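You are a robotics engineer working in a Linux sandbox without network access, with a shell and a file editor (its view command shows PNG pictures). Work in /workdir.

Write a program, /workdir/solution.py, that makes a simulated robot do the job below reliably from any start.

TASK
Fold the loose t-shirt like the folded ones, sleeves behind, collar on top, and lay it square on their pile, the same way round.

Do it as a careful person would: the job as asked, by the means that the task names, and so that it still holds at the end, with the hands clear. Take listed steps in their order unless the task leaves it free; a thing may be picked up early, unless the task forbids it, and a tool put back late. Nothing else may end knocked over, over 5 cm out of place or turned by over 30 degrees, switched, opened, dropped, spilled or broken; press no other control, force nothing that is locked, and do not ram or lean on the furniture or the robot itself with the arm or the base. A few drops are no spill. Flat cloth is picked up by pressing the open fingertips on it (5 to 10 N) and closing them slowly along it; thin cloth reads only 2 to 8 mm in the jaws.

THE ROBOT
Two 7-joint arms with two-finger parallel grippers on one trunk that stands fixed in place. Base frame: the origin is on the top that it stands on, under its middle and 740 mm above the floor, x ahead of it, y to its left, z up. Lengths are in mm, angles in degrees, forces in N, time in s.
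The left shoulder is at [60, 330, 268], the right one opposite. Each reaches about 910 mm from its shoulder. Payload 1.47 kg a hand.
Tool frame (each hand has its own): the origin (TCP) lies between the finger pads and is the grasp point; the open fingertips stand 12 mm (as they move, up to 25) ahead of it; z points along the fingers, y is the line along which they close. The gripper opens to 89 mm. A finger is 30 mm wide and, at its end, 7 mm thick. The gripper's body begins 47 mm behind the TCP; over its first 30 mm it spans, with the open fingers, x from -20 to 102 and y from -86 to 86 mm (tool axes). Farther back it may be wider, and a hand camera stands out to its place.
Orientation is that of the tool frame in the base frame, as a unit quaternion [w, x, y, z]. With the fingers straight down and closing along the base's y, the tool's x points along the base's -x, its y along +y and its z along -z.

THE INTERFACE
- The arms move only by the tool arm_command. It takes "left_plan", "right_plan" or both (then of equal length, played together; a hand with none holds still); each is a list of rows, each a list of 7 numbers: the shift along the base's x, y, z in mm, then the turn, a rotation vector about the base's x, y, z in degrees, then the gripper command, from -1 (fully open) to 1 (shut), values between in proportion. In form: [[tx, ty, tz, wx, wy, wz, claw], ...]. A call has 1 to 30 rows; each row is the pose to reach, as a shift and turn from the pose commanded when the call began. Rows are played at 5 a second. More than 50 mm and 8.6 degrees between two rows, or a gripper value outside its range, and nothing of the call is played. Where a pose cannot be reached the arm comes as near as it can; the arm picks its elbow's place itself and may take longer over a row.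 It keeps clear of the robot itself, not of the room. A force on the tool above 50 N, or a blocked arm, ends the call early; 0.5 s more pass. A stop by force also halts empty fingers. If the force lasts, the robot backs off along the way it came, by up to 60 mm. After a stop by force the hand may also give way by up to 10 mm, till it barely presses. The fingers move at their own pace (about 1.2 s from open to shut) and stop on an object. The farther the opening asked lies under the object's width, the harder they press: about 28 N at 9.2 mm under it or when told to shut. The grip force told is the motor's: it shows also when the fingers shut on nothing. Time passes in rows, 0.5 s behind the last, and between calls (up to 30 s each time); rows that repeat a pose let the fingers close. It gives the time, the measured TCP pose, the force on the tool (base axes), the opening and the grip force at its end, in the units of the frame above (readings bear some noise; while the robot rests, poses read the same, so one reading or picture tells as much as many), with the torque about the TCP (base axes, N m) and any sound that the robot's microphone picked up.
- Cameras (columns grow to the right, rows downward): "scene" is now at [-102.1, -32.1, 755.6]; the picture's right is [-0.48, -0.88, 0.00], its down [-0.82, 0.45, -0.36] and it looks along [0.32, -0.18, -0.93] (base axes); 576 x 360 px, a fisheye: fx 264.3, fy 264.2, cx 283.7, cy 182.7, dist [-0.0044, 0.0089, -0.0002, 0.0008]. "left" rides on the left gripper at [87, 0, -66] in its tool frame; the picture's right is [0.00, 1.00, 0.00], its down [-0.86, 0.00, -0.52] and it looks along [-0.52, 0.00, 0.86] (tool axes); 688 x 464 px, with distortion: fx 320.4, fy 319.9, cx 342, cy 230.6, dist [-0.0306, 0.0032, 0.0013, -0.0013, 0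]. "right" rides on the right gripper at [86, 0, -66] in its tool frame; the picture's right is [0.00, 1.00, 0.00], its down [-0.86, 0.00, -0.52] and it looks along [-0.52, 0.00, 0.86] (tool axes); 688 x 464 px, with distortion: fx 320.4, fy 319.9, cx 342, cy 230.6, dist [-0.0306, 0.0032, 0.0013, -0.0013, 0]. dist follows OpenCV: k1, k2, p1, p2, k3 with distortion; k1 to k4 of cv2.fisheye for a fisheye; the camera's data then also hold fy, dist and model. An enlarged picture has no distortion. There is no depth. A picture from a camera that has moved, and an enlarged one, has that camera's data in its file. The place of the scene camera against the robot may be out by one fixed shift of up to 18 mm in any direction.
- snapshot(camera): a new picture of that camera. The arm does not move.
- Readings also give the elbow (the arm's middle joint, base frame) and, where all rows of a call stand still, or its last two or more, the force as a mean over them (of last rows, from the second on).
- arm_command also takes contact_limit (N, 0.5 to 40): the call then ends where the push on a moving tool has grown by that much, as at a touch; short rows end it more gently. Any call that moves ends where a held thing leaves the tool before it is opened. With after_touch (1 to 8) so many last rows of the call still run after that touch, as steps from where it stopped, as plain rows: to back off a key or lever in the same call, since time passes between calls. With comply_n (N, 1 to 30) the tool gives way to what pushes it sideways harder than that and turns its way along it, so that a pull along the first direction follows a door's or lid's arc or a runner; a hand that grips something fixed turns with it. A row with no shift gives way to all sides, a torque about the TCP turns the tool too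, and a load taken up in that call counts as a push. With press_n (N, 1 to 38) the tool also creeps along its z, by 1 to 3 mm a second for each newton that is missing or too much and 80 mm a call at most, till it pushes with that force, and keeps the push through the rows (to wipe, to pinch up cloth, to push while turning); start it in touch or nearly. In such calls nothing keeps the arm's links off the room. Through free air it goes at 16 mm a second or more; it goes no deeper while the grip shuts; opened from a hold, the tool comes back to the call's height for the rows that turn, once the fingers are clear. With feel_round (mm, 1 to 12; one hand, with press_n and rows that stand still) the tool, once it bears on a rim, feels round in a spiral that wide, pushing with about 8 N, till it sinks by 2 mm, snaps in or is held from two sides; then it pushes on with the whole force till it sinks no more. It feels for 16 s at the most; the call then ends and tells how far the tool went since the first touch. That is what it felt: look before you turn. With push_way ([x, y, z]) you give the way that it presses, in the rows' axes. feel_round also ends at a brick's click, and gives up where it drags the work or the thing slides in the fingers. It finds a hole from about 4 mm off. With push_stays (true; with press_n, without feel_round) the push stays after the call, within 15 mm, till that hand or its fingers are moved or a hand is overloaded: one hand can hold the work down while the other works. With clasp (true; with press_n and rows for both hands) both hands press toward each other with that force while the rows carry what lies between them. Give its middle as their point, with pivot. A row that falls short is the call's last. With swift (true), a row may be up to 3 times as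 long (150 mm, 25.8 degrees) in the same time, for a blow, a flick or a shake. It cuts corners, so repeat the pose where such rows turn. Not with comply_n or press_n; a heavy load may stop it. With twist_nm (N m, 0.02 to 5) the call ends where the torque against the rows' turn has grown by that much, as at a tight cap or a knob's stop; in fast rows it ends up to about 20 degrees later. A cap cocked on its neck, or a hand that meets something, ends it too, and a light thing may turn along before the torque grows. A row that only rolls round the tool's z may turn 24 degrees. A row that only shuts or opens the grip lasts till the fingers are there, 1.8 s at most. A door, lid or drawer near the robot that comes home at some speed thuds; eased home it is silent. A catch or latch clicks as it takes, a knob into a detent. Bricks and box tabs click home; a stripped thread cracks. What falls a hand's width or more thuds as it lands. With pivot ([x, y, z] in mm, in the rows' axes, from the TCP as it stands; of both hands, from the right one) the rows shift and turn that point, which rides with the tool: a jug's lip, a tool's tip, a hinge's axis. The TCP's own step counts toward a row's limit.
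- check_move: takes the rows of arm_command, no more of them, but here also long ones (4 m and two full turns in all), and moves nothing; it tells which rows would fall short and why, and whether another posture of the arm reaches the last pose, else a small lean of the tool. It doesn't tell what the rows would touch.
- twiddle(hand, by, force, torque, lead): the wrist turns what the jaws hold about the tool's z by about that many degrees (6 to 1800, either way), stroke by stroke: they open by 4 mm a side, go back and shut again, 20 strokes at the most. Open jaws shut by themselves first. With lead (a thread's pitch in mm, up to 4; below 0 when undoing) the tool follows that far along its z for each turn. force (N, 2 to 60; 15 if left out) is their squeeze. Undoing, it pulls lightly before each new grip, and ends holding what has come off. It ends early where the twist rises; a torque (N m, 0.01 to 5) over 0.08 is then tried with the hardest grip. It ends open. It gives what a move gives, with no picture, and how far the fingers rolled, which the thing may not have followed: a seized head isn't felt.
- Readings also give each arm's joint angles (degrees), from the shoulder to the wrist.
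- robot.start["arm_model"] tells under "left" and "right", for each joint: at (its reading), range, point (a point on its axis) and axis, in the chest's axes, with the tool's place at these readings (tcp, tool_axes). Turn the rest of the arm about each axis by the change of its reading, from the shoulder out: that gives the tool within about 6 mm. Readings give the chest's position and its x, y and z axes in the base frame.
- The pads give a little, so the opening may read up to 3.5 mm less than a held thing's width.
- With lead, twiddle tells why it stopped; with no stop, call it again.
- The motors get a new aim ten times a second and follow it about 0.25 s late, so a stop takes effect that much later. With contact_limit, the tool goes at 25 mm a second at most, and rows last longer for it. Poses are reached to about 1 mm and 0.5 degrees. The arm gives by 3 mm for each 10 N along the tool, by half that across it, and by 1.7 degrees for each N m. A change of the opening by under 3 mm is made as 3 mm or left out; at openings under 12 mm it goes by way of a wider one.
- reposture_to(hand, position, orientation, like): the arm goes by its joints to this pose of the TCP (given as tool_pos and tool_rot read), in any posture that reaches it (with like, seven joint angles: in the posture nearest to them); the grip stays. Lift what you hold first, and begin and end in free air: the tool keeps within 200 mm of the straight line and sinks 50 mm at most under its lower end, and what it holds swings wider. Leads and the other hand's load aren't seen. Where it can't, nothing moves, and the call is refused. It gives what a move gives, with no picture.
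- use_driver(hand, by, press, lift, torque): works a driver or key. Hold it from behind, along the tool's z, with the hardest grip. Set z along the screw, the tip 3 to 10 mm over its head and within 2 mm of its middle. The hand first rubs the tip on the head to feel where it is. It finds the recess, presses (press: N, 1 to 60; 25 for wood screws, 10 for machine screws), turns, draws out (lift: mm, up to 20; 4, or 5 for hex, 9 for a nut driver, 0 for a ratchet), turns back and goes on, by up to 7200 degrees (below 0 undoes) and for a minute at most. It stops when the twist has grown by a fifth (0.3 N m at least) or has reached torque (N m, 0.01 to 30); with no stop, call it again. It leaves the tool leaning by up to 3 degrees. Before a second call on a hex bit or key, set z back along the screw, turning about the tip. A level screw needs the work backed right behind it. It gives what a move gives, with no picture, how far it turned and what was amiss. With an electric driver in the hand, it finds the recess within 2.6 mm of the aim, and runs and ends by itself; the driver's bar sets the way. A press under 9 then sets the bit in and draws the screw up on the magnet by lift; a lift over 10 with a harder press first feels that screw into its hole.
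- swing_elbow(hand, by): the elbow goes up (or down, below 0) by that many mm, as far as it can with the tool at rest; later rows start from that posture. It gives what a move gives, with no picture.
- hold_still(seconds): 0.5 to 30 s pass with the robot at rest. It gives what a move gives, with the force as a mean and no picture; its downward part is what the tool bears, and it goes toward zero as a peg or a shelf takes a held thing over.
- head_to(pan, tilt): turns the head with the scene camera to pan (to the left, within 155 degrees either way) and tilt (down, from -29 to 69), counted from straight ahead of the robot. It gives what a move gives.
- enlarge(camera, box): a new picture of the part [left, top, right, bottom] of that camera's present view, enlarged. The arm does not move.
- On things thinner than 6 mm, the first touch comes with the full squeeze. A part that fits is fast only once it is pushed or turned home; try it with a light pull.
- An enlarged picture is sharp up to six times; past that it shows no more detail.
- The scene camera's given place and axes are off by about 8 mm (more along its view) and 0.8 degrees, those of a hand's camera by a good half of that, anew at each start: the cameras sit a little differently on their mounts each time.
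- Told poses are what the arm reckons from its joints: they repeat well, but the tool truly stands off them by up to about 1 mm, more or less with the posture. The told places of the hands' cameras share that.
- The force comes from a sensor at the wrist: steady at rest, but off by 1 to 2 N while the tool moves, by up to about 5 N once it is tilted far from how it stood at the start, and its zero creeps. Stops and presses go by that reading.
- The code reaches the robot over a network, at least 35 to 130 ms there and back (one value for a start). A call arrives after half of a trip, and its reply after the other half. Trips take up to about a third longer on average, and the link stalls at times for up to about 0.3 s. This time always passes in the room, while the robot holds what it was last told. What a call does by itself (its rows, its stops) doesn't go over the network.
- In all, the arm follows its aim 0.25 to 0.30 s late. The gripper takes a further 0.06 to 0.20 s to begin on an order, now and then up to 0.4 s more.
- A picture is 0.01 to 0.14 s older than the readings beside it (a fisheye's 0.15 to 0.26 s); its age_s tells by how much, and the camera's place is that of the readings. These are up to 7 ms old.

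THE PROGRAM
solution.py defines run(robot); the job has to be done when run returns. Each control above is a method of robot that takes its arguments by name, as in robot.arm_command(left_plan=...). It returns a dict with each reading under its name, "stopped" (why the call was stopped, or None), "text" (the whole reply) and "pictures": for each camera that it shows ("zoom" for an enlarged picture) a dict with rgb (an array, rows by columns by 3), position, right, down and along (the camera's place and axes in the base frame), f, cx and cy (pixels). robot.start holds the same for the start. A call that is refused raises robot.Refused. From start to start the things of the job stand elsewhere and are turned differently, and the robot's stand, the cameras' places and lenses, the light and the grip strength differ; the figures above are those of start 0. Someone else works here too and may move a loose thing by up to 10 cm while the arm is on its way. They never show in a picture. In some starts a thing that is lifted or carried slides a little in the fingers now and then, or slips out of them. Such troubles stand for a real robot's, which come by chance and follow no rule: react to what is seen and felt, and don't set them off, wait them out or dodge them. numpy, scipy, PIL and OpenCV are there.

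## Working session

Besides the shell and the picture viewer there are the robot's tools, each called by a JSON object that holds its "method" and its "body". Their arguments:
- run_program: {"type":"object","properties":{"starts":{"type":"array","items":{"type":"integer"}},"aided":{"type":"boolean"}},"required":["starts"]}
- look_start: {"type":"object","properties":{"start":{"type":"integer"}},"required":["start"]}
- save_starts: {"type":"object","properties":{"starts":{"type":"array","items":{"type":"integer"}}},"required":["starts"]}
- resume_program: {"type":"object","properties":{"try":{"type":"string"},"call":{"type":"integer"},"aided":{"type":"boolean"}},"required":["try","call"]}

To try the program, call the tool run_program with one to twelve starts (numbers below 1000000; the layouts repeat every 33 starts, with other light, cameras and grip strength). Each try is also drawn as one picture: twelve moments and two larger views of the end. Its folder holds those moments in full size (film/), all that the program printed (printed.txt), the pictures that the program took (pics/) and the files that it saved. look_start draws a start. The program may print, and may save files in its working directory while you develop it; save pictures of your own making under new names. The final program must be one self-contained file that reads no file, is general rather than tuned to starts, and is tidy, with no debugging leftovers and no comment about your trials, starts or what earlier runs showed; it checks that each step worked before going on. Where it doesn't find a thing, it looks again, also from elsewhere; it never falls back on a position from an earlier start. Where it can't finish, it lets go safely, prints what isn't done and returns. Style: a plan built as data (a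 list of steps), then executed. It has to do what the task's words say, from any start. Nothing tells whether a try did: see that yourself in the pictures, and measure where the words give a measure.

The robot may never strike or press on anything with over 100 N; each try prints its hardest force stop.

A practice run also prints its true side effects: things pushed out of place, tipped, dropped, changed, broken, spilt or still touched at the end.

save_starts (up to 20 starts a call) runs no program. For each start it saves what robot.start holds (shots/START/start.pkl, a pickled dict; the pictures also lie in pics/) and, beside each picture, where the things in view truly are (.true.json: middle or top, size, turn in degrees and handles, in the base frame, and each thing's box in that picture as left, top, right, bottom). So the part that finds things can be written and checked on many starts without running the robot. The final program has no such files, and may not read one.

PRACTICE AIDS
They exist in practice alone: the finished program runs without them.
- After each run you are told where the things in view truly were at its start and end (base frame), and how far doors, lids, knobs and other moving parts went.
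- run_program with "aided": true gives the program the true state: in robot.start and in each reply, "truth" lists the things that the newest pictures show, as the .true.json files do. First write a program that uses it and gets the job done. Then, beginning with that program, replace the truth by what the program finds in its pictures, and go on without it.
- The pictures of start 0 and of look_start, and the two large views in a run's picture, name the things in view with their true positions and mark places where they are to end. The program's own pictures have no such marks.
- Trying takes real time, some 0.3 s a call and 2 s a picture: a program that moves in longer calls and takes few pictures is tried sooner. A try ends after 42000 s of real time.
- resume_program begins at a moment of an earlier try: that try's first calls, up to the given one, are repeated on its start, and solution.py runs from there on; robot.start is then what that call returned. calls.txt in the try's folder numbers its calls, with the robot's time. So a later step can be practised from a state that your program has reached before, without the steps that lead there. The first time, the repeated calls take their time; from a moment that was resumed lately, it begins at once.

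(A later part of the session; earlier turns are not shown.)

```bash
                top = np.angle(spread[abs(spread).argmax()], deg=True)
                heading = top + wrap(np.angle((spread ** 3).sum(), deg=True) - 3 * top) / 3
                found.append(Frame(points.mean(0), heading))
        return found

    def piles(self):
        """Frames in the middle of the folded shirts that lie on top."""
        cells, mask, _ = self.cloth(PILE_HEIGHT)
        frames = [mark.shifted(0, PRINT_TO_MIDDLE) for mark in self.prints(PILE_HEIGHT)]
        return [frame for frame in frames if mask[pile_distance(frame, cells) < -12].mean() > 0.7]

    def table_end(self):
        """Where the table ends ahead, and whether a plain wall rather than floor follows."""
        cells, mask, colours = self.cloth(0, np.array([575, self.position[1]]), 185)
        shade = np.log(colours + 5)
        shade[ndimage.binary_dilation(mask, iterations=8)] = np.nan
        steps = np.ma.median(np.ma.masked_invalid(shade[4:] - shade[:-4]), axis=1)
        steps = abs(steps.filled(0)).max(1)
        first = int(np.argmax(steps > min(0.05, 0.9 * steps.max())))
        row = first + int(steps[first:first + 6].argmax()) + 2
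        beyond = ndimage.uniform_filter1d(np.nan_to_num(shade[row + 6:row + 26, :, 1]), 9, axis=0)
        joints = (ndimage.median_filter(beyond, (1, 11)) - beyond > 0.08).mean()
        return cells[row, 0, 0], joints < 0.02


class Eye:
    """Looks straight down with one hand's camera."""

    def __init__(self, arms):
        self.arms, self.hand, self.error = arms, "left", np.zeros(6)

    def snapshot(self, hand):
        picture = self.arms.robot.snapshot(camera=hand)["pictures"][hand]
        return View(picture, self.error * (hand == self.hand))

    def look(self, xy, height=560, yaws=(0,)):
        self.arms.park(OTHER[self.hand])
        self.arms.stage({self.hand: [
            Path(xy - 53 * direction(yaw), height - 114, yaw, 19 * direction(yaw), cost=rank)
            for rank, yaw in enumerate(yaws)]})
        return self.snapshot(self.hand)

    def calibrate(self, mark):
        """Finds the camera's error from views of the pile's print from several sides."""
        outward = bearing(mark - BASE[self.hand])
        sightings = []
        for turn, height, aside in ((0, 520, 130), (0, 300, -90), (110, 330, 70),
                                    (110, 520, -60), (-110, 520, 60), (-110, 330, -70)):
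            above = Frame(mark + 40 * direction(outward), outward + turn).at(aside, 0)
            try:
                view = self.look(above, height, [outward + turn * share for share in (1, 0.7)])
            except Trouble:
                continue
            sightings += [(view.picture, ([*seen.origin, PILE_HEIGHT] - view.position) @ view.axes)
                          for seen in view.prints(PILE_HEIGHT) if norm(seen.origin - mark) < 30]

        def misfit(unknown):
            parts = [unknown[:3] / 4, unknown[3:6] / 0.35, (unknown[6:] - mark) / 10]
            for picture, ray in sightings:
                view = View(picture, unknown[:6])
                ray = view.axes @ ray
                hit = view.position + ray * (PILE_HEIGHT - view.position[2]) / ray[2]
                parts.append(hit[:2] - unknown[6:])
            return np.concatenate(parts)

        self.error = least_squares(misfit, np.r_[self.error, mark], loss="soft_l1").x[:6]


class Shape:
    """The outline of the loose shirt as it lies on the table."""

    def __init__(self, view, pile, table_end, z):
        cells, mask, colours = view.cloth(z)
        above = (view.position[2] - PILE_HEIGHT) / (view.position[2] - z)
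        on_top = view.position[:2] + (cells - view.position[:2]) * above
        loose = (mask & (cells[..., 0] < table_end + 60)
                 & (np.minimum(pile_distance(pile, cells), pile_distance(pile, on_top)) > 10))
        labels, count = ndimage.label(ndimage.binary_opening(loose))
        sizes = np.bincount(labels.ravel(), minlength=2)[1:] * CELL ** 2
        if sizes.max() < 4000:
            raise Trouble("the loose shirt is not in view")
        shirt = ndimage.binary_fill_holes(labels == sizes.argmax() + 1)
        white = shirt & ~mask & (colours[..., 1] > 1.5 * np.median(colours[shirt][:, 1]))
        self.view, self.points = view, cells[shirt]
        self.middle = self.points.mean(0)
        self.face_up = white.sum() * CELL ** 2 > 600
        self.whole = colours[ndimage.binary_dilation(shirt, iterations=3)].any(axis=1).all()

    def end(self, heading, depth=8):
        """The middle of the part that reaches farthest in a direction."""
        reach = self.points @ direction(heading)
        return self.points[reach > reach.max() - depth].mean(0)

    def tips(self):
        """Frames on the parts that stick out, heading outward; the farthest first."""
        points, tips = self.points, []
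        for _ in range(3):
            far = points[norm(points - self.middle).argmax()]
            tips.append(Frame(far, bearing(far - self.middle)))
            points = points[(points - self.middle) @ tips[-1].along
                            < 0.7 * norm(points - self.middle)]
        return tips

    def box(self, headings):
        """The smallest rectangle round nearly all of it: middle, width and length."""
        boxes = []
        for heading in headings:
            frame = Frame(self.middle, heading)
            low, high = np.percentile(frame.local(self.points), [2, 98], axis=1)
            boxes.append((frame.shifted(*(low + high) / 2), *(high - low) / 0.96))
        return min(boxes, key=lambda box: box[1] * box[2])

    def hem(self):
        """Frames in both corners of the hem, heading inward, if it lies open; else None."""
        best, best_fill = None, 0.9
        for heading in range(-180, 180, 3):
            frame = Frame(self.middle, heading)
            across, along = frame.local(self.points)
            depth = along - along.min()
            band = across[(depth > 12) & (depth <= 62)]
            fill = len(band) * CELL ** 2 / (50 * (np.ptp(band) + CELL))
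            if abs(np.ptp(band) - HEM_WIDTH) < 35 and fill > best_fill:
                best, best_fill = (heading, self.points[depth < 62]), fill
        if best is None:
            return None
        heading, points = best
        return [Frame(points[(points @ direction(heading + turn)).argmin()], heading + turn)
                for turn in (-45, 45)]

    def body(self, rough):
        """The shirt's frame, at its hem and heading for the neck, and its length."""
        across, along = rough.local(self.points)
        start = np.percentile(along[abs(across) < 80], 0.5)
        band = across[(along > start + 40) & (along < start + 120)]
        hem = rough.at(band.mean(), start)
        collar = []
        for side in (1, -1):
            half = (side * across > 0) & (side * across < 85)
            if not half.any():
                raise Undone("the shirt is not where it was laid")
            collar.append(self.points[half & (along > along[half].max() - 6)].mean(0))
        neck = np.mean(collar, axis=0)
        return Frame(hem, bearing(neck - hem)), norm(neck - hem) + 4

    def edge(self, frame, side, first, last):
        """How far out one side lies, in bands of 20 mm along the frame."""
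        across, along = frame.local(self.points)
        return np.array([np.max(side * across[abs(along - middle) < 10], initial=0)
                         for middle in range(first, last + 1, 20)])


E
cat > d_moves.py <<'E'
# ---------------------------------------------------------------- moves
# Each function gives {hand: paths}: the ways in which one move can be made.

def drawing_out(hand, tip, tail, twist):
    """Lifts the shirt by a tip and lays it out in a line, from `tail` to the right."""
    paths = []
    for flip, tilt, reach in product((0, 180), (0, 15), (0, 30)):
        lean = reach * direction(bearing(tail - BASE[hand]))
        path = pinch_path(tip.at(0, -20), tip.heading + flip, tilt * tip.along, surface=2,
                          cost=tilt / 5 + reach / 20)
        path.to(tip.at(0, -70), 170, lean=(0, 0))
        path.to(tail - (0, 10), 455, wrap(twist - tip.heading), lean).to(tail + (0, 40), 405)
        paths.append(path.to(tail - (0, 395), 16, lean=(0, 0)).release())
    return {hand: paths}


def stretching(ends, site):
    """Lifts both ends of the drawn-out shirt and lays it down with its lower edge open."""
    span = norm(ends["left"] - ends["right"]) - 32
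    line = bearing(ends["left"] - ends["right"])
    options = {}
    for hand, side in SIDE.items():
        options[hand] = []
        for flip in (0, 180):
            path = pinch_path(ends[hand] - side * 12 * direction(line), line + flip, surface=2.5)
            out = side * (span / 2 + 4)
            path.to(site.at(out, 200), 355, wrap(site.heading + 90 - line))
            path.to(site.at(out, 70), 335).to(site.at(out, 300), 130, pace=40)
            options[hand].append(path.to(site.at(out, 320), 25, pace=40).release())
    return options


def laying_flat(corners, site, table_end, walled):
    """Lifts the shirt by the corners of its hem and draws it flat toward the robot."""
    turn = wrap(site.heading + 90 - bearing(corners["left"].origin - corners["right"].origin))
    end = (table_end - site.origin[0] - 140 * abs(site.across[0])) / site.along[0]
    if walled:
        way = [(end - 55, 435, 25), (end - 65, 395, 25), (355, 365, 10), (130, 125, -10)]
    else:
        way = [(end + 50, 395, 15), (end + 50, 175, 0), (end - 60, 55, 0)]
    options = {}
    for hand, side in SIDE.items():
        options[hand] = []
        for flip, tilt in product((90, -90), (0, 15, -15)):
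            corner = corners[hand]
            path = pinch_path(corner.at(0, 18), corner.heading + flip, tilt * corner.across,
                              cost=abs(tilt) / 5)
            path.to(site.at(side * 138, 260), 425, turn, (0, 0))
            for along, z, lean in way:
                path.to(site.at(side * 139, along), z, lean=lean * site.along)
            path.to(site.at(side * 140, 24), 15, lean=-22 * site.along, pace=40)
            options[hand].append(path.release(10 * site.along))
    return options


def side_grips(body, side, half_width):
    """Pinch paths at one side's sleeve and hem, each with its place along the shirt."""
    near, far = ("left", "right")[::side]
    for hand, across, along in ((near, 170, 335), (far, half_width - 16, 35)):
        for flip, tilt in product((0, 180), (0, -12, 12)):
            yield hand, across, along, pinch_path(
                body.at(side * across, along), body.heading + flip, tilt * body.along,
                cost=abs(tilt) / 5)


def folding_side(body, side, half_width):
    """Folds one side of the shirt, with its sleeve, on to the back."""
    options = {hand: [] for hand in SIDE}
    for hand, across, along, path in side_grips(body, side, half_width):
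        target = PILE_WIDTH + (TUNE["sleeve"] if along > 200 else TUNE["hem"]) - across
        path.arc(body.at(side * target, along), 13, 0.44 * (across - target), 8)
        options[hand].append(path.release())
    return options


def turning_over(body, side):
    """Lifts the flat shirt by one side and lays it down on its other face."""
    options = {hand: [] for hand in SIDE}
    for hand, across, along, path in side_grips(body, side, HEM_WIDTH / 2):
        for out, z in ((0, 380), (30, 345), (-2 * across, 16)):
            path.to(body.at(side * (across + out), along + 40), z)
        options[hand].append(path.release())
    return options


def folding_half(body, length):
    """Folds the shoulders down to the hem, after drawing the shirt clear of the mast."""
    pull = max(125 - body.origin[0], 10)
    grip = length - TUNE["grip"]
    options = {}
    for hand, side in SIDE.items():
        path = pinch_path(body.at(side * 66, grip), body.heading + side * 90,
                          -side * 12 * body.across, surface=1)
        path.to(body.at(side * TUNE["apart"], grip + pull), 25, pace=25)
        path.arc(body.at(side * TUNE["apart"], pull + TUNE["land"]), 22, 130, 12)
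        options[hand] = [path.release()]
    return options


def carrying(hand, fold, surface, target):
    """Hangs the packet from its folded edge and lays it down, collar first.

    `fold` and `target` lie in the middle of that edge and head for the collar.
    """
    top = PILE_HEIGHT
    entry = max(target.at(0, 0), target.at(0, PILE_LENGTH), key=lambda place: place[0])
    around = (max(entry[0], 290), np.clip(entry[1], -360, 360))
    turn = wrap(target.heading - fold.heading)
    turns = (turn, turn - 360 * np.sign(turn)) if abs(turn) > 110 else (turn,)
    paths = []
    for flip, turn, stoop, recline in product((90, -90), turns, (0, 25, 45), (40, 20, 0, -20, -35)):
        path = pinch_path(fold.at(0, TUNE["inset"]), fold.heading + flip, surface=surface + 5,
                          gap=TUNE["gap"], cost=stoop / 30 + abs(TUNE["recline"] - recline) / 8)
        path.to(fold.at(0, 110), surface + 200, pace=30).to(z=top + 260, pace=30)
        path.to(fold.at(0, 110) if surface else around, turn=turn, pace=30)
        path.to(entry, lean=stoop * target.along, pace=30)
        path.to(target.at(0, PILE_LENGTH + TUNE["slip"]), top + 250, pace=25).to(rows=2)
        path.to(z=top + 215, pace=20).to(target.at(0, PILE_LENGTH - 60), top + 180, pace=20)
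        path.to(target.at(0, TUNE["stop"]), top + TUNE["drop"], lean=recline * target.along, pace=20)
        paths.append(path.release(-max(recline, 10) * target.along))
    return {hand: paths}


def pushing(hand, pile, heading, distance):
    """Slides the pile along one of its axes, with the open fingertips at its foot."""
    push = Frame(pile.origin, heading)
    face = -(PILE_LENGTH if abs(push.along @ pile.along) > 0.7 else PILE_WIDTH) / 2
    paths = []
    for flip, tilt in product((0, 180), (20, 10, 0)):
        behind = face - 15 + 0.26 * tilt
        path = Path(push.at(0, behind - 20), HOVER + PILE_HEIGHT, heading + flip,
                    tilt * push.along, cost=(20 - tilt) / 8)
        path.to(z=50).to(z=0.27 * tilt - 8, pace=20)
        path.to(push.at(0, behind + distance), pace=14).to(push.at(0, behind + distance - 20))
        paths.append(path.to(z=HOVER + PILE_HEIGHT))
    return {hand: paths}


# ---------------------------------------------------------------- room to work

def folding_site(pile, table_end, walled):
    """The best place for the flat shirt beside the pile: (cost, frame at its hem)."""
    across = np.r_[np.linspace(-175, 175, 8), [175, -175] * 4, [225, -225] * 3, 130, -130, 0, 0]
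    along = np.r_[np.zeros(8), np.repeat([60, 120, 180, 220, 250, 300, 360, 430], 2), 215, 430]
    nearest = 70 if walled else np.clip(table_end - 420, 55, 115)
    sites = [(np.inf, None)]
    for x, y, heading in product(nearest + np.array([0, 20, 40]), range(-60, 61, 15), (0, -7, 7)):
        site = Frame((x, y), heading)
        if pile_distance(pile, site.at(across, along)).min() < 12:
            continue
        elbow_room = min(norm(site.at(side * 140, 25) - BASE[hand]) for hand, side in SIDE.items())
        shoulders = max(site.at(side * 70, 410)[0] for side in (1, -1))
        sites.append((abs(y) / 60 + abs(heading) / 7 + (x - nearest) / 40
                      + shortfall(elbow_room, 180, 20)
                      + shortfall(table_end - 100 * walled, shoulders, 15), site))
    return min(sites, key=lambda entry: entry[0])


def make_room(pile, table_end, walled):
    """Where to fold, and the places that the pile is slid through to clear that site."""
    cost, site = folding_site(pile, table_end, walled)
    plans = [(cost, site, [])]
    ahead = np.sign(pile.along[0])
    aside = np.sign(pile.across[1] * pile.origin[1])
    for forward, sideways in product((0, 40, 70, 100, 130), range(30, 300, 30)):
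        between = pile.shifted(0, ahead * forward)
        way = [between.shifted(aside * step, 0) for step in np.linspace(0, sideways, 8)]
        corners = way[-1].at(np.array([1, 1, -1, -1]) * PILE_WIDTH / 2,
                             np.array([1, -1, 1, -1]) * PILE_LENGTH / 2)
        passing = [pile_distance(place, np.array(list(BASE.values()))).min() - BASE_RADIUS
                   for place in way]
        if min(passing) < 15 or corners[:, 0].max() > table_end or abs(corners[:, 1]).max() > 440:
            continue
        cost, site = folding_site(way[-1], table_end, walled)
        cost += 3 + (forward > 0) + (forward + sideways) / 150 + shortfall(passing[-1], 70, 25)
        plans.append((cost, site, [between] * (forward > 0) + way[-1:]))
    _, site, stops = min(plans, key=lambda entry: entry[0])
    if site is None:
        raise Trouble("there is no room to fold the shirt")
    return site, stops


def drawing_line(piles, table_end):
    """Where the tail of the drawn-out shirt should lie, to keep it off all of `piles`."""
    lines = []
    for x, y in product(range(250, int(table_end) - 110, 20), range(-110, 431, 20)):
        line = np.c_[np.full(12, x - 25), np.linspace(y, y - 400, 12)]
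        room = min(pile_distance(pile, line).min() for pile in piles)
        lines.append((abs(x - 330) / 40 + abs(y - 150) / 100 + shortfall(room, 130, 15), x, y))
    return np.array(min(lines)[1:], float)


E
cat > e_job.py <<'E'
# ---------------------------------------------------------------- the job

class Job:
    """The steps of the job, and what they have found out so far."""

    def __init__(self, robot):
        self.arms = Arms(robot)
        self.eye = Eye(self.arms)
        self.table_end, self.walled = None, False
        self.pile = None         # where the pile is now
        self.ahead = []          # places that it has yet to be slid through
        self.behind = []         # places that it has been slid from
        self.site = None         # where the shirt is folded
        self.body = None         # where it has come to lie there
        self.hangs = 0
        self.seen = None         # the shirt's shape, as long as nothing has touched it

    # Looking and handling.

    def shape(self, near=None, z=6):
        """Finds the loose shirt, looking from other places if need be."""
        if self.seen is not None:
            return self.seen
        near = self.site.at(0, 215) if near is None else near
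        for place in (near, (330, -200), (330, 200), (200, 0)):
            for _ in range(2):
                reachable = SIDE[self.eye.hand] * np.clip(SIDE[self.eye.hand] * place[1], -90, 420)
                try:
                    view = self.eye.look(np.array([np.clip(place[0], 240, 430), reachable]))
                    self.seen = Shape(view, self.pile, self.table_end, z)
                except Trouble:
                    break
                if self.seen.whole:
                    return self.seen
                place = self.seen.middle
        if self.seen is None:
            raise Trouble("the loose shirt is not to be seen")
        return self.seen

    def grip(self, shape, *alternatives, press=6):
        """Stages a move, checks that the shirt still lies as seen, and pinches it."""
        self.seen = None
        paths = self.arms.stage(*alternatives)
        hand = self.eye.hand if self.eye.hand in paths else next(iter(paths))
        place = paths[hand].keys[0][:2] + 25 * direction(paths[hand].keys[0][3])
        before, now = (view.cloth(8, place, 70)[1] for view in (shape.view, self.eye.snapshot(hand)))
        if ndimage.binary_erosion(before ^ now, iterations=6).any():
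            raise Trouble("the shirt has been moved")
        self.arms.pinch(paths, press)
        return paths

    def handle(self, shape, *alternatives, press=6):
        self.arms.play(self.grip(shape, *alternatives, press=press), SHUT_KEY + 1)

    def look_at_pile(self):
        outward = bearing(self.pile.origin - BASE[self.eye.hand])
        return self.eye.look(self.pile.origin, 440, outward + np.array([0, 60, -60, 120, -120]))

    def measure_pile(self):
        piles = self.look_at_pile().piles()
        piles = [pile for pile in piles if norm(pile.origin - self.pile.origin) < 130]
        if not piles:
            raise Trouble("the pile is not to be seen")
        self.pile = piles[0]

    def slide_pile(self, goal):
        """Pushes the pile toward `goal` along whichever of its axes leads there."""
        way = goal.origin - self.pile.origin
        heading = self.pile.heading + 90 * round((bearing(way) - self.pile.heading) / 90)
        distance = way @ direction(heading)
        self.arms.park(*SIDE)
        self.arms.play(self.arms.stage(*(pushing(hand, self.pile, heading, distance)
                                         for hand in SIDE)))
        self.pile = Frame(self.pile.origin + distance * direction(heading), self.pile.heading)

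    # The steps.

    def find_pile(self):
        for (x, y), hand in product(((300, 200), (240, 500), (110, 560), (400, 330)), SIDE):
            self.eye.hand = hand
            place = np.array([x, SIDE[hand] * y])
            piles = self.eye.look(place, yaws=(0, 60 * SIDE[hand])).piles()
            if piles:
                self.pile = piles[0]
                self.eye.hand = "left" if self.pile.origin[1] > 0 else "right"
                return
        raise Trouble("the pile is not to be seen")

    def survey(self):
        view = self.eye.look(np.array([470, 80 * SIDE[self.eye.hand]]))
        self.table_end, self.walled = view.table_end()
        self.arms.wall = self.table_end - 5 if self.walled else np.inf
        self.eye.calibrate(self.pile.at(0, -PRINT_TO_MIDDLE))
        self.table_end, _ = View(view.picture, self.eye.error).table_end()
        self.measure_pile()
        self.site, self.ahead = make_room(self.pile, self.table_end, self.walled)

    def draw_out(self):
        shape = self.shape()
        tail = drawing_line([self.pile, *self.ahead], self.table_end)
        tips = sorted(shape.tips()[:2], key=lambda tip: -tip.origin[1]) if self.hangs else shape.tips()
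        twist = 0 if self.hangs < 2 else 100 * self.hangs
        self.arms.park(*SIDE)
        paths = self.grip(shape, *(drawing_out(hand, tips[0], tail, twist) for hand in SIDE))
        self.hangs += 1
        self.arms.play(paths, SHUT_KEY + 1)
        self.shape(tail - (0, 200))

    def clear_site(self):
        while self.ahead:
            start = self.pile
            self.slide_pile(self.ahead[0])
            self.measure_pile()
            self.behind.append(start)
            self.ahead.pop(0)
            self.seen = None

    def spread(self):
        """Works toward a flat shirt with the move that suits how it lies."""
        lays = stretches = 0
        for _ in range(24):
            shape = self.shape()
            hem = shape.hem()
            if hem and lays:
                self.body, length = shape.body(self.site)
                wanted = min(SHIRT_LENGTH - 18 * lays, self.table_end - self.body.origin[0])
                sides = [shape.edge(self.body, side, 40, 340).min() for side in (1, -1)]
                if length > wanted and min(sides) > 135:
                    if not shape.face_up:
                        return
                    self.handle(shape, turning_over(self.body, 1), turning_over(self.body, -1))
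                    lays = 0
                    continue
            line, width, length = shape.box(range(45, 136, 5))
            if hem and lays < 3:
                corners = dict(zip(SIDE, sorted(hem, key=lambda corner: -corner.origin[1])))
                self.handle(shape, laying_flat(corners, self.site, self.table_end, self.walled))
                lays += 1
            elif length > 330 and width < 240 and stretches < 2:
                ends = {"left": shape.end(line.heading), "right": shape.end(line.heading + 180)}
                self.handle(shape, stretching(ends, self.site), press=5)
                lays, stretches = 0, stretches + 1
            else:
                self.draw_out()
                lays = stretches = 0
        raise Undone("the shirt will not lie flat")

    def fold_side(self, side):
        shape = self.shape()
        half_width = shape.edge(self.body, side, 40, 60).mean()
        if abs(half_width - HEM_WIDTH / 2) > 25:
            raise Undone("the shirt no longer lies flat")
        self.handle(shape, folding_side(self.body, side, half_width))
        if abs(self.shape(z=12).edge(self.body, side, 30, 370) - PILE_WIDTH / 2).max() > 25:
            raise Undone("the side is not folded straight")

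    def fold_half(self):
        shape = self.shape(z=12)
        body, length = shape.body(self.body)
        if length < SHIRT_LENGTH - 60:
            raise Undone("the folded sides no longer lie flat")
        self.handle(shape, folding_half(body, length))
        self.packet()

    def packet(self):
        """Checks the folded shirt on the table; gives its shape and its folded edge."""
        shape = self.shape(z=15)
        middle, width, length = shape.box(self.body.heading + np.arange(160, 201))
        if not shape.face_up or max(abs(width - PILE_WIDTH), abs(length - PILE_LENGTH)) > 35:
            raise Undone("the folded shirt does not match the pile")
        return shape, middle.shifted(0, -length / 2)

    def stack(self):
        self.measure_pile()
        shape, fold = self.packet()
        target = self.pile.shifted(0, -PILE_LENGTH / 2)
        self.arms.park(*SIDE)
        self.handle(shape, *(carrying(hand, fold, 0, target) for hand in SIDE), press=TUNE["press"])
        self.look_at_pile()

    def restore_pile(self):
        while self.behind:
            self.slide_pile(self.behind[-1])
            self.behind.pop()

    def withdraw(self):
        self.arms.park(*SIDE)


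SPREAD = ("spread the shirt out face down", Job.spread, ())
PLAN = [
    ("find the pile", Job.find_pile, ()),
    ("measure the table and the pile", Job.survey, ()),
    ("draw the heap out", Job.draw_out, ()),
    ("make room to fold", Job.clear_site, ()),
    SPREAD,
    ("fold the left side in", Job.fold_side, (1,)),
    ("fold the right side in", Job.fold_side, (-1,)),
    ("fold the shoulders to the hem", Job.fold_half, ()),
    ("lay the shirt on the pile", Job.stack, ()),
    ("put the pile back", Job.restore_pile, ()),
    ("take the hands away", Job.withdraw, ()),
]
SETBACKS = 12


def run(robot):
    job, step = Job(robot), 0
    for _ in range(SETBACKS):
        try:
            while step < len(PLAN):
                _, action, arguments = PLAN[step]
                action(job, *arguments)
                step += 1
            print("The shirt is folded and lies on the pile.")
            return
        except (Trouble, robot.Refused) as trouble:
            print(f"Setback while trying to {PLAN[step][0]}: {trouble}.")
            if isinstance(trouble, Undone):
                step = PLAN.index(SPREAD)
        try:
            job.arms.let_go()
        except (Trouble, robot.Refused) as trouble:
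            print(f"Setback while letting go: {trouble}.")
    print("Not done:", "; ".join(name for name, _, _ in PLAN[step:]) + ".")
E
cat > tune.py <<'E'
TUNE=dict(sleeve=27,hem=10,grip=40,apart=70,land=12,inset=14,gap=56,recline=40,slip=15,stop=18,drop=20,press=7)
E
cat > /workdir/dev/build.sh <<'E'
#!/bin/bash
# build.sh [hook file] : writes solution.py, and dev/sol.py without hooks
cd /workdir/src; cat a_head.py tune.py b_arms.py c_eye.py d_moves.py e_job.py > ../dev/sol.py; cp ../dev/sol.py ../solution.py
for f in "$@"; do cat ../dev/$f >> ../solution.py; done; python3 -m py_compile ../solution.py
E
bash /workdir/dev/build.sh
cat > /workdir/dev/mock.py <<'E'
import sys,pickle,time
from sol import *; import sol
from lay import *
np.set_printoptions(precision=0,suppress=True,linewidth=200)
class Mock:
    class Refused(Exception): pass
    def __init__(s,st): s.start=pickle.load(open(f'/workdir/shots/{st}/start.pkl','rb'))
def best(A,*alts):
    r=sorted([e for o in alts for e in A.rank(o)],key=lambda e:e[0]); return r[0] if r else (np.inf,{})
def setq(A,ch):
    for h,(p,q) in ch.items(): A.reading[h+'_joint angles']=np.degrees(q)
def park(A):
    for h in SIDE: setq(A,best(A,{h:[Path((340,420*SIDE[h]),300,0)]})[1])
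def test(st,only=None):
    T=truth(st); A=Arms(Mock(st)); pile=Frame(T['top']['centre'][:2],T['top']['yaw']+90); walled=pile.along[0]>0; end=EDGE[st]
    if walled: A.wall=end-5
    park(A); t0=time.time(); site,stops=make_room(pile,end,walled); out=[f"{st:2d} pile{pile.origin} site{site.origin}{site.heading:.0f} ->{[s.origin for s in stops]}".replace('array','')]
    def rec(n,*alts):
        if only and n not in only: return
        c,ch=best(A,*alts); x=''
        if len(ch)==1:
            h,(p,q)=next(iter(ch.items())); x=h[0]+(f'/{p.cost:.1f}' if p.cost else '')
        out.append(f'{n}:{c:.0f}{x}'+('!!!' if c>30 else ''))
    c=np.array(T['tee']['centre'][:2]); a=np.array(T['tee']['own_corners'][3][:2]); tip=Frame(a,bearing(a-c)).shifted(0,30)
    tail=drawing_line([pile,*stops],end); out.append(f'tail{tail}')
    rec('draw',*(drawing_out(h,tip,tail,0) for h in SIDE))
    P=[pile,*stops]
    for a,b in list(zip(P,P[1:]))+list(zip(P[::-1],P[::-1][1:])): w=b.origin-a.origin; rec('push',*(pushing(h,a,bearing(w),norm(w)) for h in SIDE))
    rec('str',stretching({'left':tail+(-80,0),'right':tail+(0,-410)},site))
    rec('lay',laying_flat({h:Frame(site.at(s*152,100),site.heading-s*45) for h,s in SIDE.items()},site,end,walled))
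    for s in(1,-1): rec('side',folding_side(site,s,152))
    rec('half',folding_half(site,428)); rec('turn',turning_over(site,1),turning_over(site,-1))
    fold=Frame(site.at(0,max(125-site.origin[0],10)+190),site.heading+180); target=P[-1].shifted(0,-114)
    rec('carry',*(carrying(h,fold,0,target) for h in SIDE))
    print(*out,f'{time.time()-t0:.0f}s',flush=True)
if __name__=='__main__':
    sol.WORST_COST=1000
    only=[a for a in sys.argv[1:] if not a.isdigit()]
    for st in [int(a) for a in sys.argv[1:] if a.isdigit()] or sorted(EDGE,key=lambda s:truth(s)['top']['centre'][1]): test(st,only)
E
cd /workdir/dev; python3 mock.py 19 7 6
```

```text
19 pile[252. 482.] site[95.  0.]0 ->[] tail[330. 150.] draw:791l!!! str:inf!!! lay:inf!!! side:inf!!! side:inf!!! half:inf!!! turn:inf!!! carry:483l!!! 3s
 7 pile[ 106. -542.] site[70.  0.]0 ->[] tail[330. 150.] draw:239r/1.5!!! str:inf!!! lay:inf!!! side:inf!!! side:inf!!! half:inf!!! turn:inf!!! carry:inf!!! 3s
 6 pile[190. 120.] site[ 85. -15.]0 ->[([320., 120.]), ([320., 330.])] tail[ 330. -110.] draw:341r/3.0!!! push:897r/2.5!!! push:46l/2.5!!! push:598l/2.5!!! push:3l/1.2 str:inf!!! lay:inf!!! side:inf!!! side:inf!!! half:inf!!! turn:inf!!! carry:439l/0.8!!! 2s
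```

```bash
cd /workdir && ls -la . src dev && cat src/a_head.py src/tune.py
```

```text
.:
total 92
drwxr-xr-x 10 agent agent  4096 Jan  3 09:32 .
drwxr-xr-x 22 root  root   4096 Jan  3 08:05 ..
drwxr-xr-x  2 agent agent  4096 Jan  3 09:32 __pycache__
drwxr-xr-x  2 agent agent  4096 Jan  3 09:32 dev
drwxr-xr-x  2 agent agent  4096 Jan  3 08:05 pics
drwxr-xr-x 56 agent agent  4096 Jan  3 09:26 runs
drwxr-xr-x 48 agent agent  4096 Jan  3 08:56 shots
-rw-r--r--  1 agent agent 50815 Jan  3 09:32 solution.py
drwxr-xr-x  2 agent agent  4096 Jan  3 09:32 src
drwxr-xr-x  3 agent agent  4096 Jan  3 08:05 start0
drwxr-xr-x  2 agent agent  4096 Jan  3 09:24 view

dev:
total 140
drwxr-xr-x  2 agent agent  4096 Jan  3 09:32 .
drwxr-xr-x 10 agent agent  4096 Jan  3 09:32 ..
-rw-r--r--  1 agent agent  1678 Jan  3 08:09 base0.py
-rw-r--r--  1 agent agent  5093 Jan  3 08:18 base1.py
-rw-r--r--  1 agent agent   307 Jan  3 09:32 build.sh
-rw-r--r--  1 agent agent  4434 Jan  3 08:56 exp6.py
-rw-r--r--  1 agent agent  1370 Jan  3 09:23 exp7.py
-rw-r--r--  1 agent agent  1752 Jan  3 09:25 exp8.py
-rw-r--r--  1 agent agent  1621 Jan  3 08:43 geo.py
-rw-r--r--  1 agent agent  2251 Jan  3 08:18 iktest.py
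-rw-r--r--  1 agent agent   579 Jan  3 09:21 lay.py
-rw-r--r--  1 agent agent  2422 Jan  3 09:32 mock.py
-rwxr-xr-x  1 agent agent   758 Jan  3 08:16 mont.py
-rw-r--r--  1 agent agent   603 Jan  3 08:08 mont0.py
-rw-r--r--  1 agent agent  1157 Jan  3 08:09 mont1.py
-rwxr-xr-x  1 agent agent   211 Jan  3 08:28 nth.sh
-rw-r--r--  1 agent agent  1063 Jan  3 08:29 pre1.py
-rw-r--r--  1 agent agent   777 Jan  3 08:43 pre2.py
-rw-r--r--  1 agent agent 50815 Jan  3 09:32 sol.py
-rwxr-xr-x  1 agent agent   726 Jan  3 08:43 tops.py
-rw-r--r--  1 agent agent   352 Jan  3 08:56 which.py

src:
total 72
drwxr-xr-x  2 agent agent  4096 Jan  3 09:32 .
drwxr-xr-x 10 agent agent  4096 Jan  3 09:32 ..
-rw-r--r--  1 agent agent  6317 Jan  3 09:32 a_head.py
-rw-r--r--  1 agent agent 14765 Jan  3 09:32 b_arms.py
-rw-r--r--  1 agent agent  9998 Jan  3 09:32 c_eye.py
-rw-r--r--  1 agent agent  9827 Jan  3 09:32 d_moves.py
-rw-r--r--  1 agent agent  9796 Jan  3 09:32 e_job.py
-rw-r--r--  1 agent agent   112 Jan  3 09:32 tune.py
"""Fold the loose t-shirt like the folded ones and lay it on their pile.

The heap is drawn out by a sleeve, stretched between both sleeves and then laid
face down by its hem. Both sides are folded in, the shoulders are folded down to
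the hem, and the packet is carried to the pile by its folded edge. A pile that is
in the way is slid aside and put back afterwards. A hand camera measures the shirt
before and after every move.

Lengths are in mm, angles in degrees and forces in N, in the robot's base frame.
"""
from itertools import product

import cv2
import numpy as np
from scipy import ndimage
from scipy.optimize import least_squares
from scipy.spatial.transform import Rotation

# The robot.
SIDE = {"left": 1, "right": -1}
OTHER = {"left": "right", "right": "left"}
BASE = {hand: np.array([60.0, 330.0 * side]) for hand, side in SIDE.items()}
BASE_RADIUS = 63
OPEN = 89                # widest opening of the fingers
TIP = 25                 # nearly shut fingertips stand this far ahead of the TCP
HOVER = 130              # fingertip height at which work on the table begins and ends
REAR = -150              # no link goes farther back than the head's mast does

# The shirt, flat: (across, along) from the middle of its hem.
SHIRT_LENGTH = 428
HEM_WIDTH = 305
# The shirt, folded.
PILE_WIDTH, PILE_LENGTH, PILE_HEIGHT = 189, 229, 42
PRINT_TO_MIDDLE = 34     # from the middle of the chest print to that of a folded shirt


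class Trouble(Exception):
    """A move could not be made, or did not have its effect."""


class Undone(Trouble):
    """The shirt is out of shape and has to be spread out anew."""


# ---------------------------------------------------------------- geometry

def wrap(angle):
    return (angle + 180) % 360 - 180


def direction(angle):
    return np.array([np.cos(np.radians(angle)), np.sin(np.radians(angle))])


def bearing(vector):
    return float(np.degrees(np.arctan2(vector[1], vector[0])))


def norm(vectors):
    return np.linalg.norm(vectors, axis=-1)


def shortfall(value, wanted, tolerance):
    """A cost: 0 down to `wanted`, 1 at `tolerance` below it, and rising fast."""
    return (np.maximum(wanted - value, 0) / tolerance) ** 2


class Frame:
    """A place on the table, with an `along` axis and an `across` axis to its left."""

    def __init__(self, origin, heading):
        self.origin, self.heading = np.asarray(origin, float), wrap(heading)
        self.along, self.across = direction(heading), direction(heading + 90)

    def at(self, across, along):
        return (self.origin + np.multiply.outer(across, self.across)
                + np.multiply.outer(along, self.along))

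    def local(self, points):
        offset = points - self.origin
        return offset @ self.across, offset @ self.along

    def shifted(self, across, along):
        return Frame(self.at(across, along), self.heading)


def pile_distance(pile, points):
    """How far the points lie outside the pile's rectangle (negative inside)."""
    across, along = pile.local(points)
    across, along = abs(across) - PILE_WIDTH / 2, abs(along) - PILE_LENGTH / 2
    inside = np.minimum(np.maximum(across, along), 0)
    return np.hypot(np.maximum(across, 0), np.maximum(along, 0)) + inside


def tool_poses(keys):
    """TCP positions and tool orientations for keys as a Path holds them."""
    keys = np.atleast_2d(keys)
    zero = np.zeros(len(keys))
    lean = Rotation.from_rotvec(np.c_[keys[:, 5], -keys[:, 4], zero], degrees=True)
    yaw = Rotation.from_rotvec(np.c_[zero, zero, keys[:, 3] + 180], degrees=True)
    turn = lean * yaw * Rotation.from_rotvec([0, np.pi, 0])
    return keys[:, :3] - turn.apply([0, 0, TIP]), turn


class Path:
    """One way for a hand to make a move; `cost` says how much less it is liked.

    A key is [x, y, z, yaw, lean x, lean y, opening]: the place of the fingertips,
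    the bearing of the hand's camera, and the angle by which the fingers point off
    the vertical, as a vector on the table.
    """

    def __init__(self, xy, z, yaw, lean=(0, 0), gap=OPEN, cost=0.0):
        self.keys = [np.array([*xy, z, yaw, *lean, gap], float)]
        self.rows = [0]
        self.cost = cost

    def to(self, xy=None, z=None, turn=0, lean=None, gap=None, pace=45, rows=1):
        """Adds a key, reached at `pace` mm a row and in at least `rows` rows."""
        key = self.keys[-1].copy()
        key[3] += turn
        for part, value in ((slice(0, 2), xy), (2, z), (slice(4, 6), lean), (6, gap)):
            if value is not None:
                key[part] = value
        change = key - self.keys[-1]
        self.rows.append(int(np.ceil(max(rows, norm(change[:3]) / pace, norm(change[3:6]) / 8))))
        self.keys.append(key)
        return self

    def arc(self, xy, z, height, steps):
        """Adds half an ellipse that ends at `xy`, `z`."""
        start = self.keys[-1]
        for share in np.arange(1, steps + 1) / steps:
            self.to(start[:2] + (xy - start[:2]) * (1 - np.cos(np.pi * share)) / 2,
                    start[2] + (z - start[2]) * share + height * np.sin(np.pi * share))
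        return self

    def release(self, away=(0, 0)):
        """Adds letting go and rising, at first with a shift by `away`."""
        xy, z = self.keys[-1][:2], self.keys[-1][2]
        self.to(z=z + 2, gap=32, rows=3).to(xy + away, z + 40, rows=2)
        return self.to(z=z + HOVER)


def pinch_path(xy, yaw, lean=(0, 0), surface=0.5, gap=45, cost=0.0):
    """A path that sets the open fingertips on cloth at height `surface` and shuts them."""
    touch = surface + 15 * np.sin(np.radians(norm(lean)))
    path = Path(xy, surface + HOVER, yaw, lean, gap, cost)
    return path.to(z=touch + 10).to(z=touch, rows=2).to(gap=0)


SHUT_KEY = 3             # the key of a pinch_path at which the fingers have shut


def sample(paths, first=1, last=None):
    """The rows that take all paths in step through keys first..last: [path, row, 7]."""
    keys = np.array([path.keys for path in paths])
    counts = np.max([path.rows for path in paths], axis=0)
    last = len(counts) - 1 if last is None else last
    rows = [keys[:, i - 1] + (keys[:, i] - keys[:, i - 1]) * (j + 1) / counts[i]
            for i in range(first, last + 1) for j in range(counts[i])]
    return np.stack(rows, axis=1) if rows else keys[:, :0]


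TUNE=dict(sleeve=27,hem=10,grip=40,apart=70,land=12,inset=14,gap=56,recline=40,slip=15,stop=18,drop=20,press=7)
```

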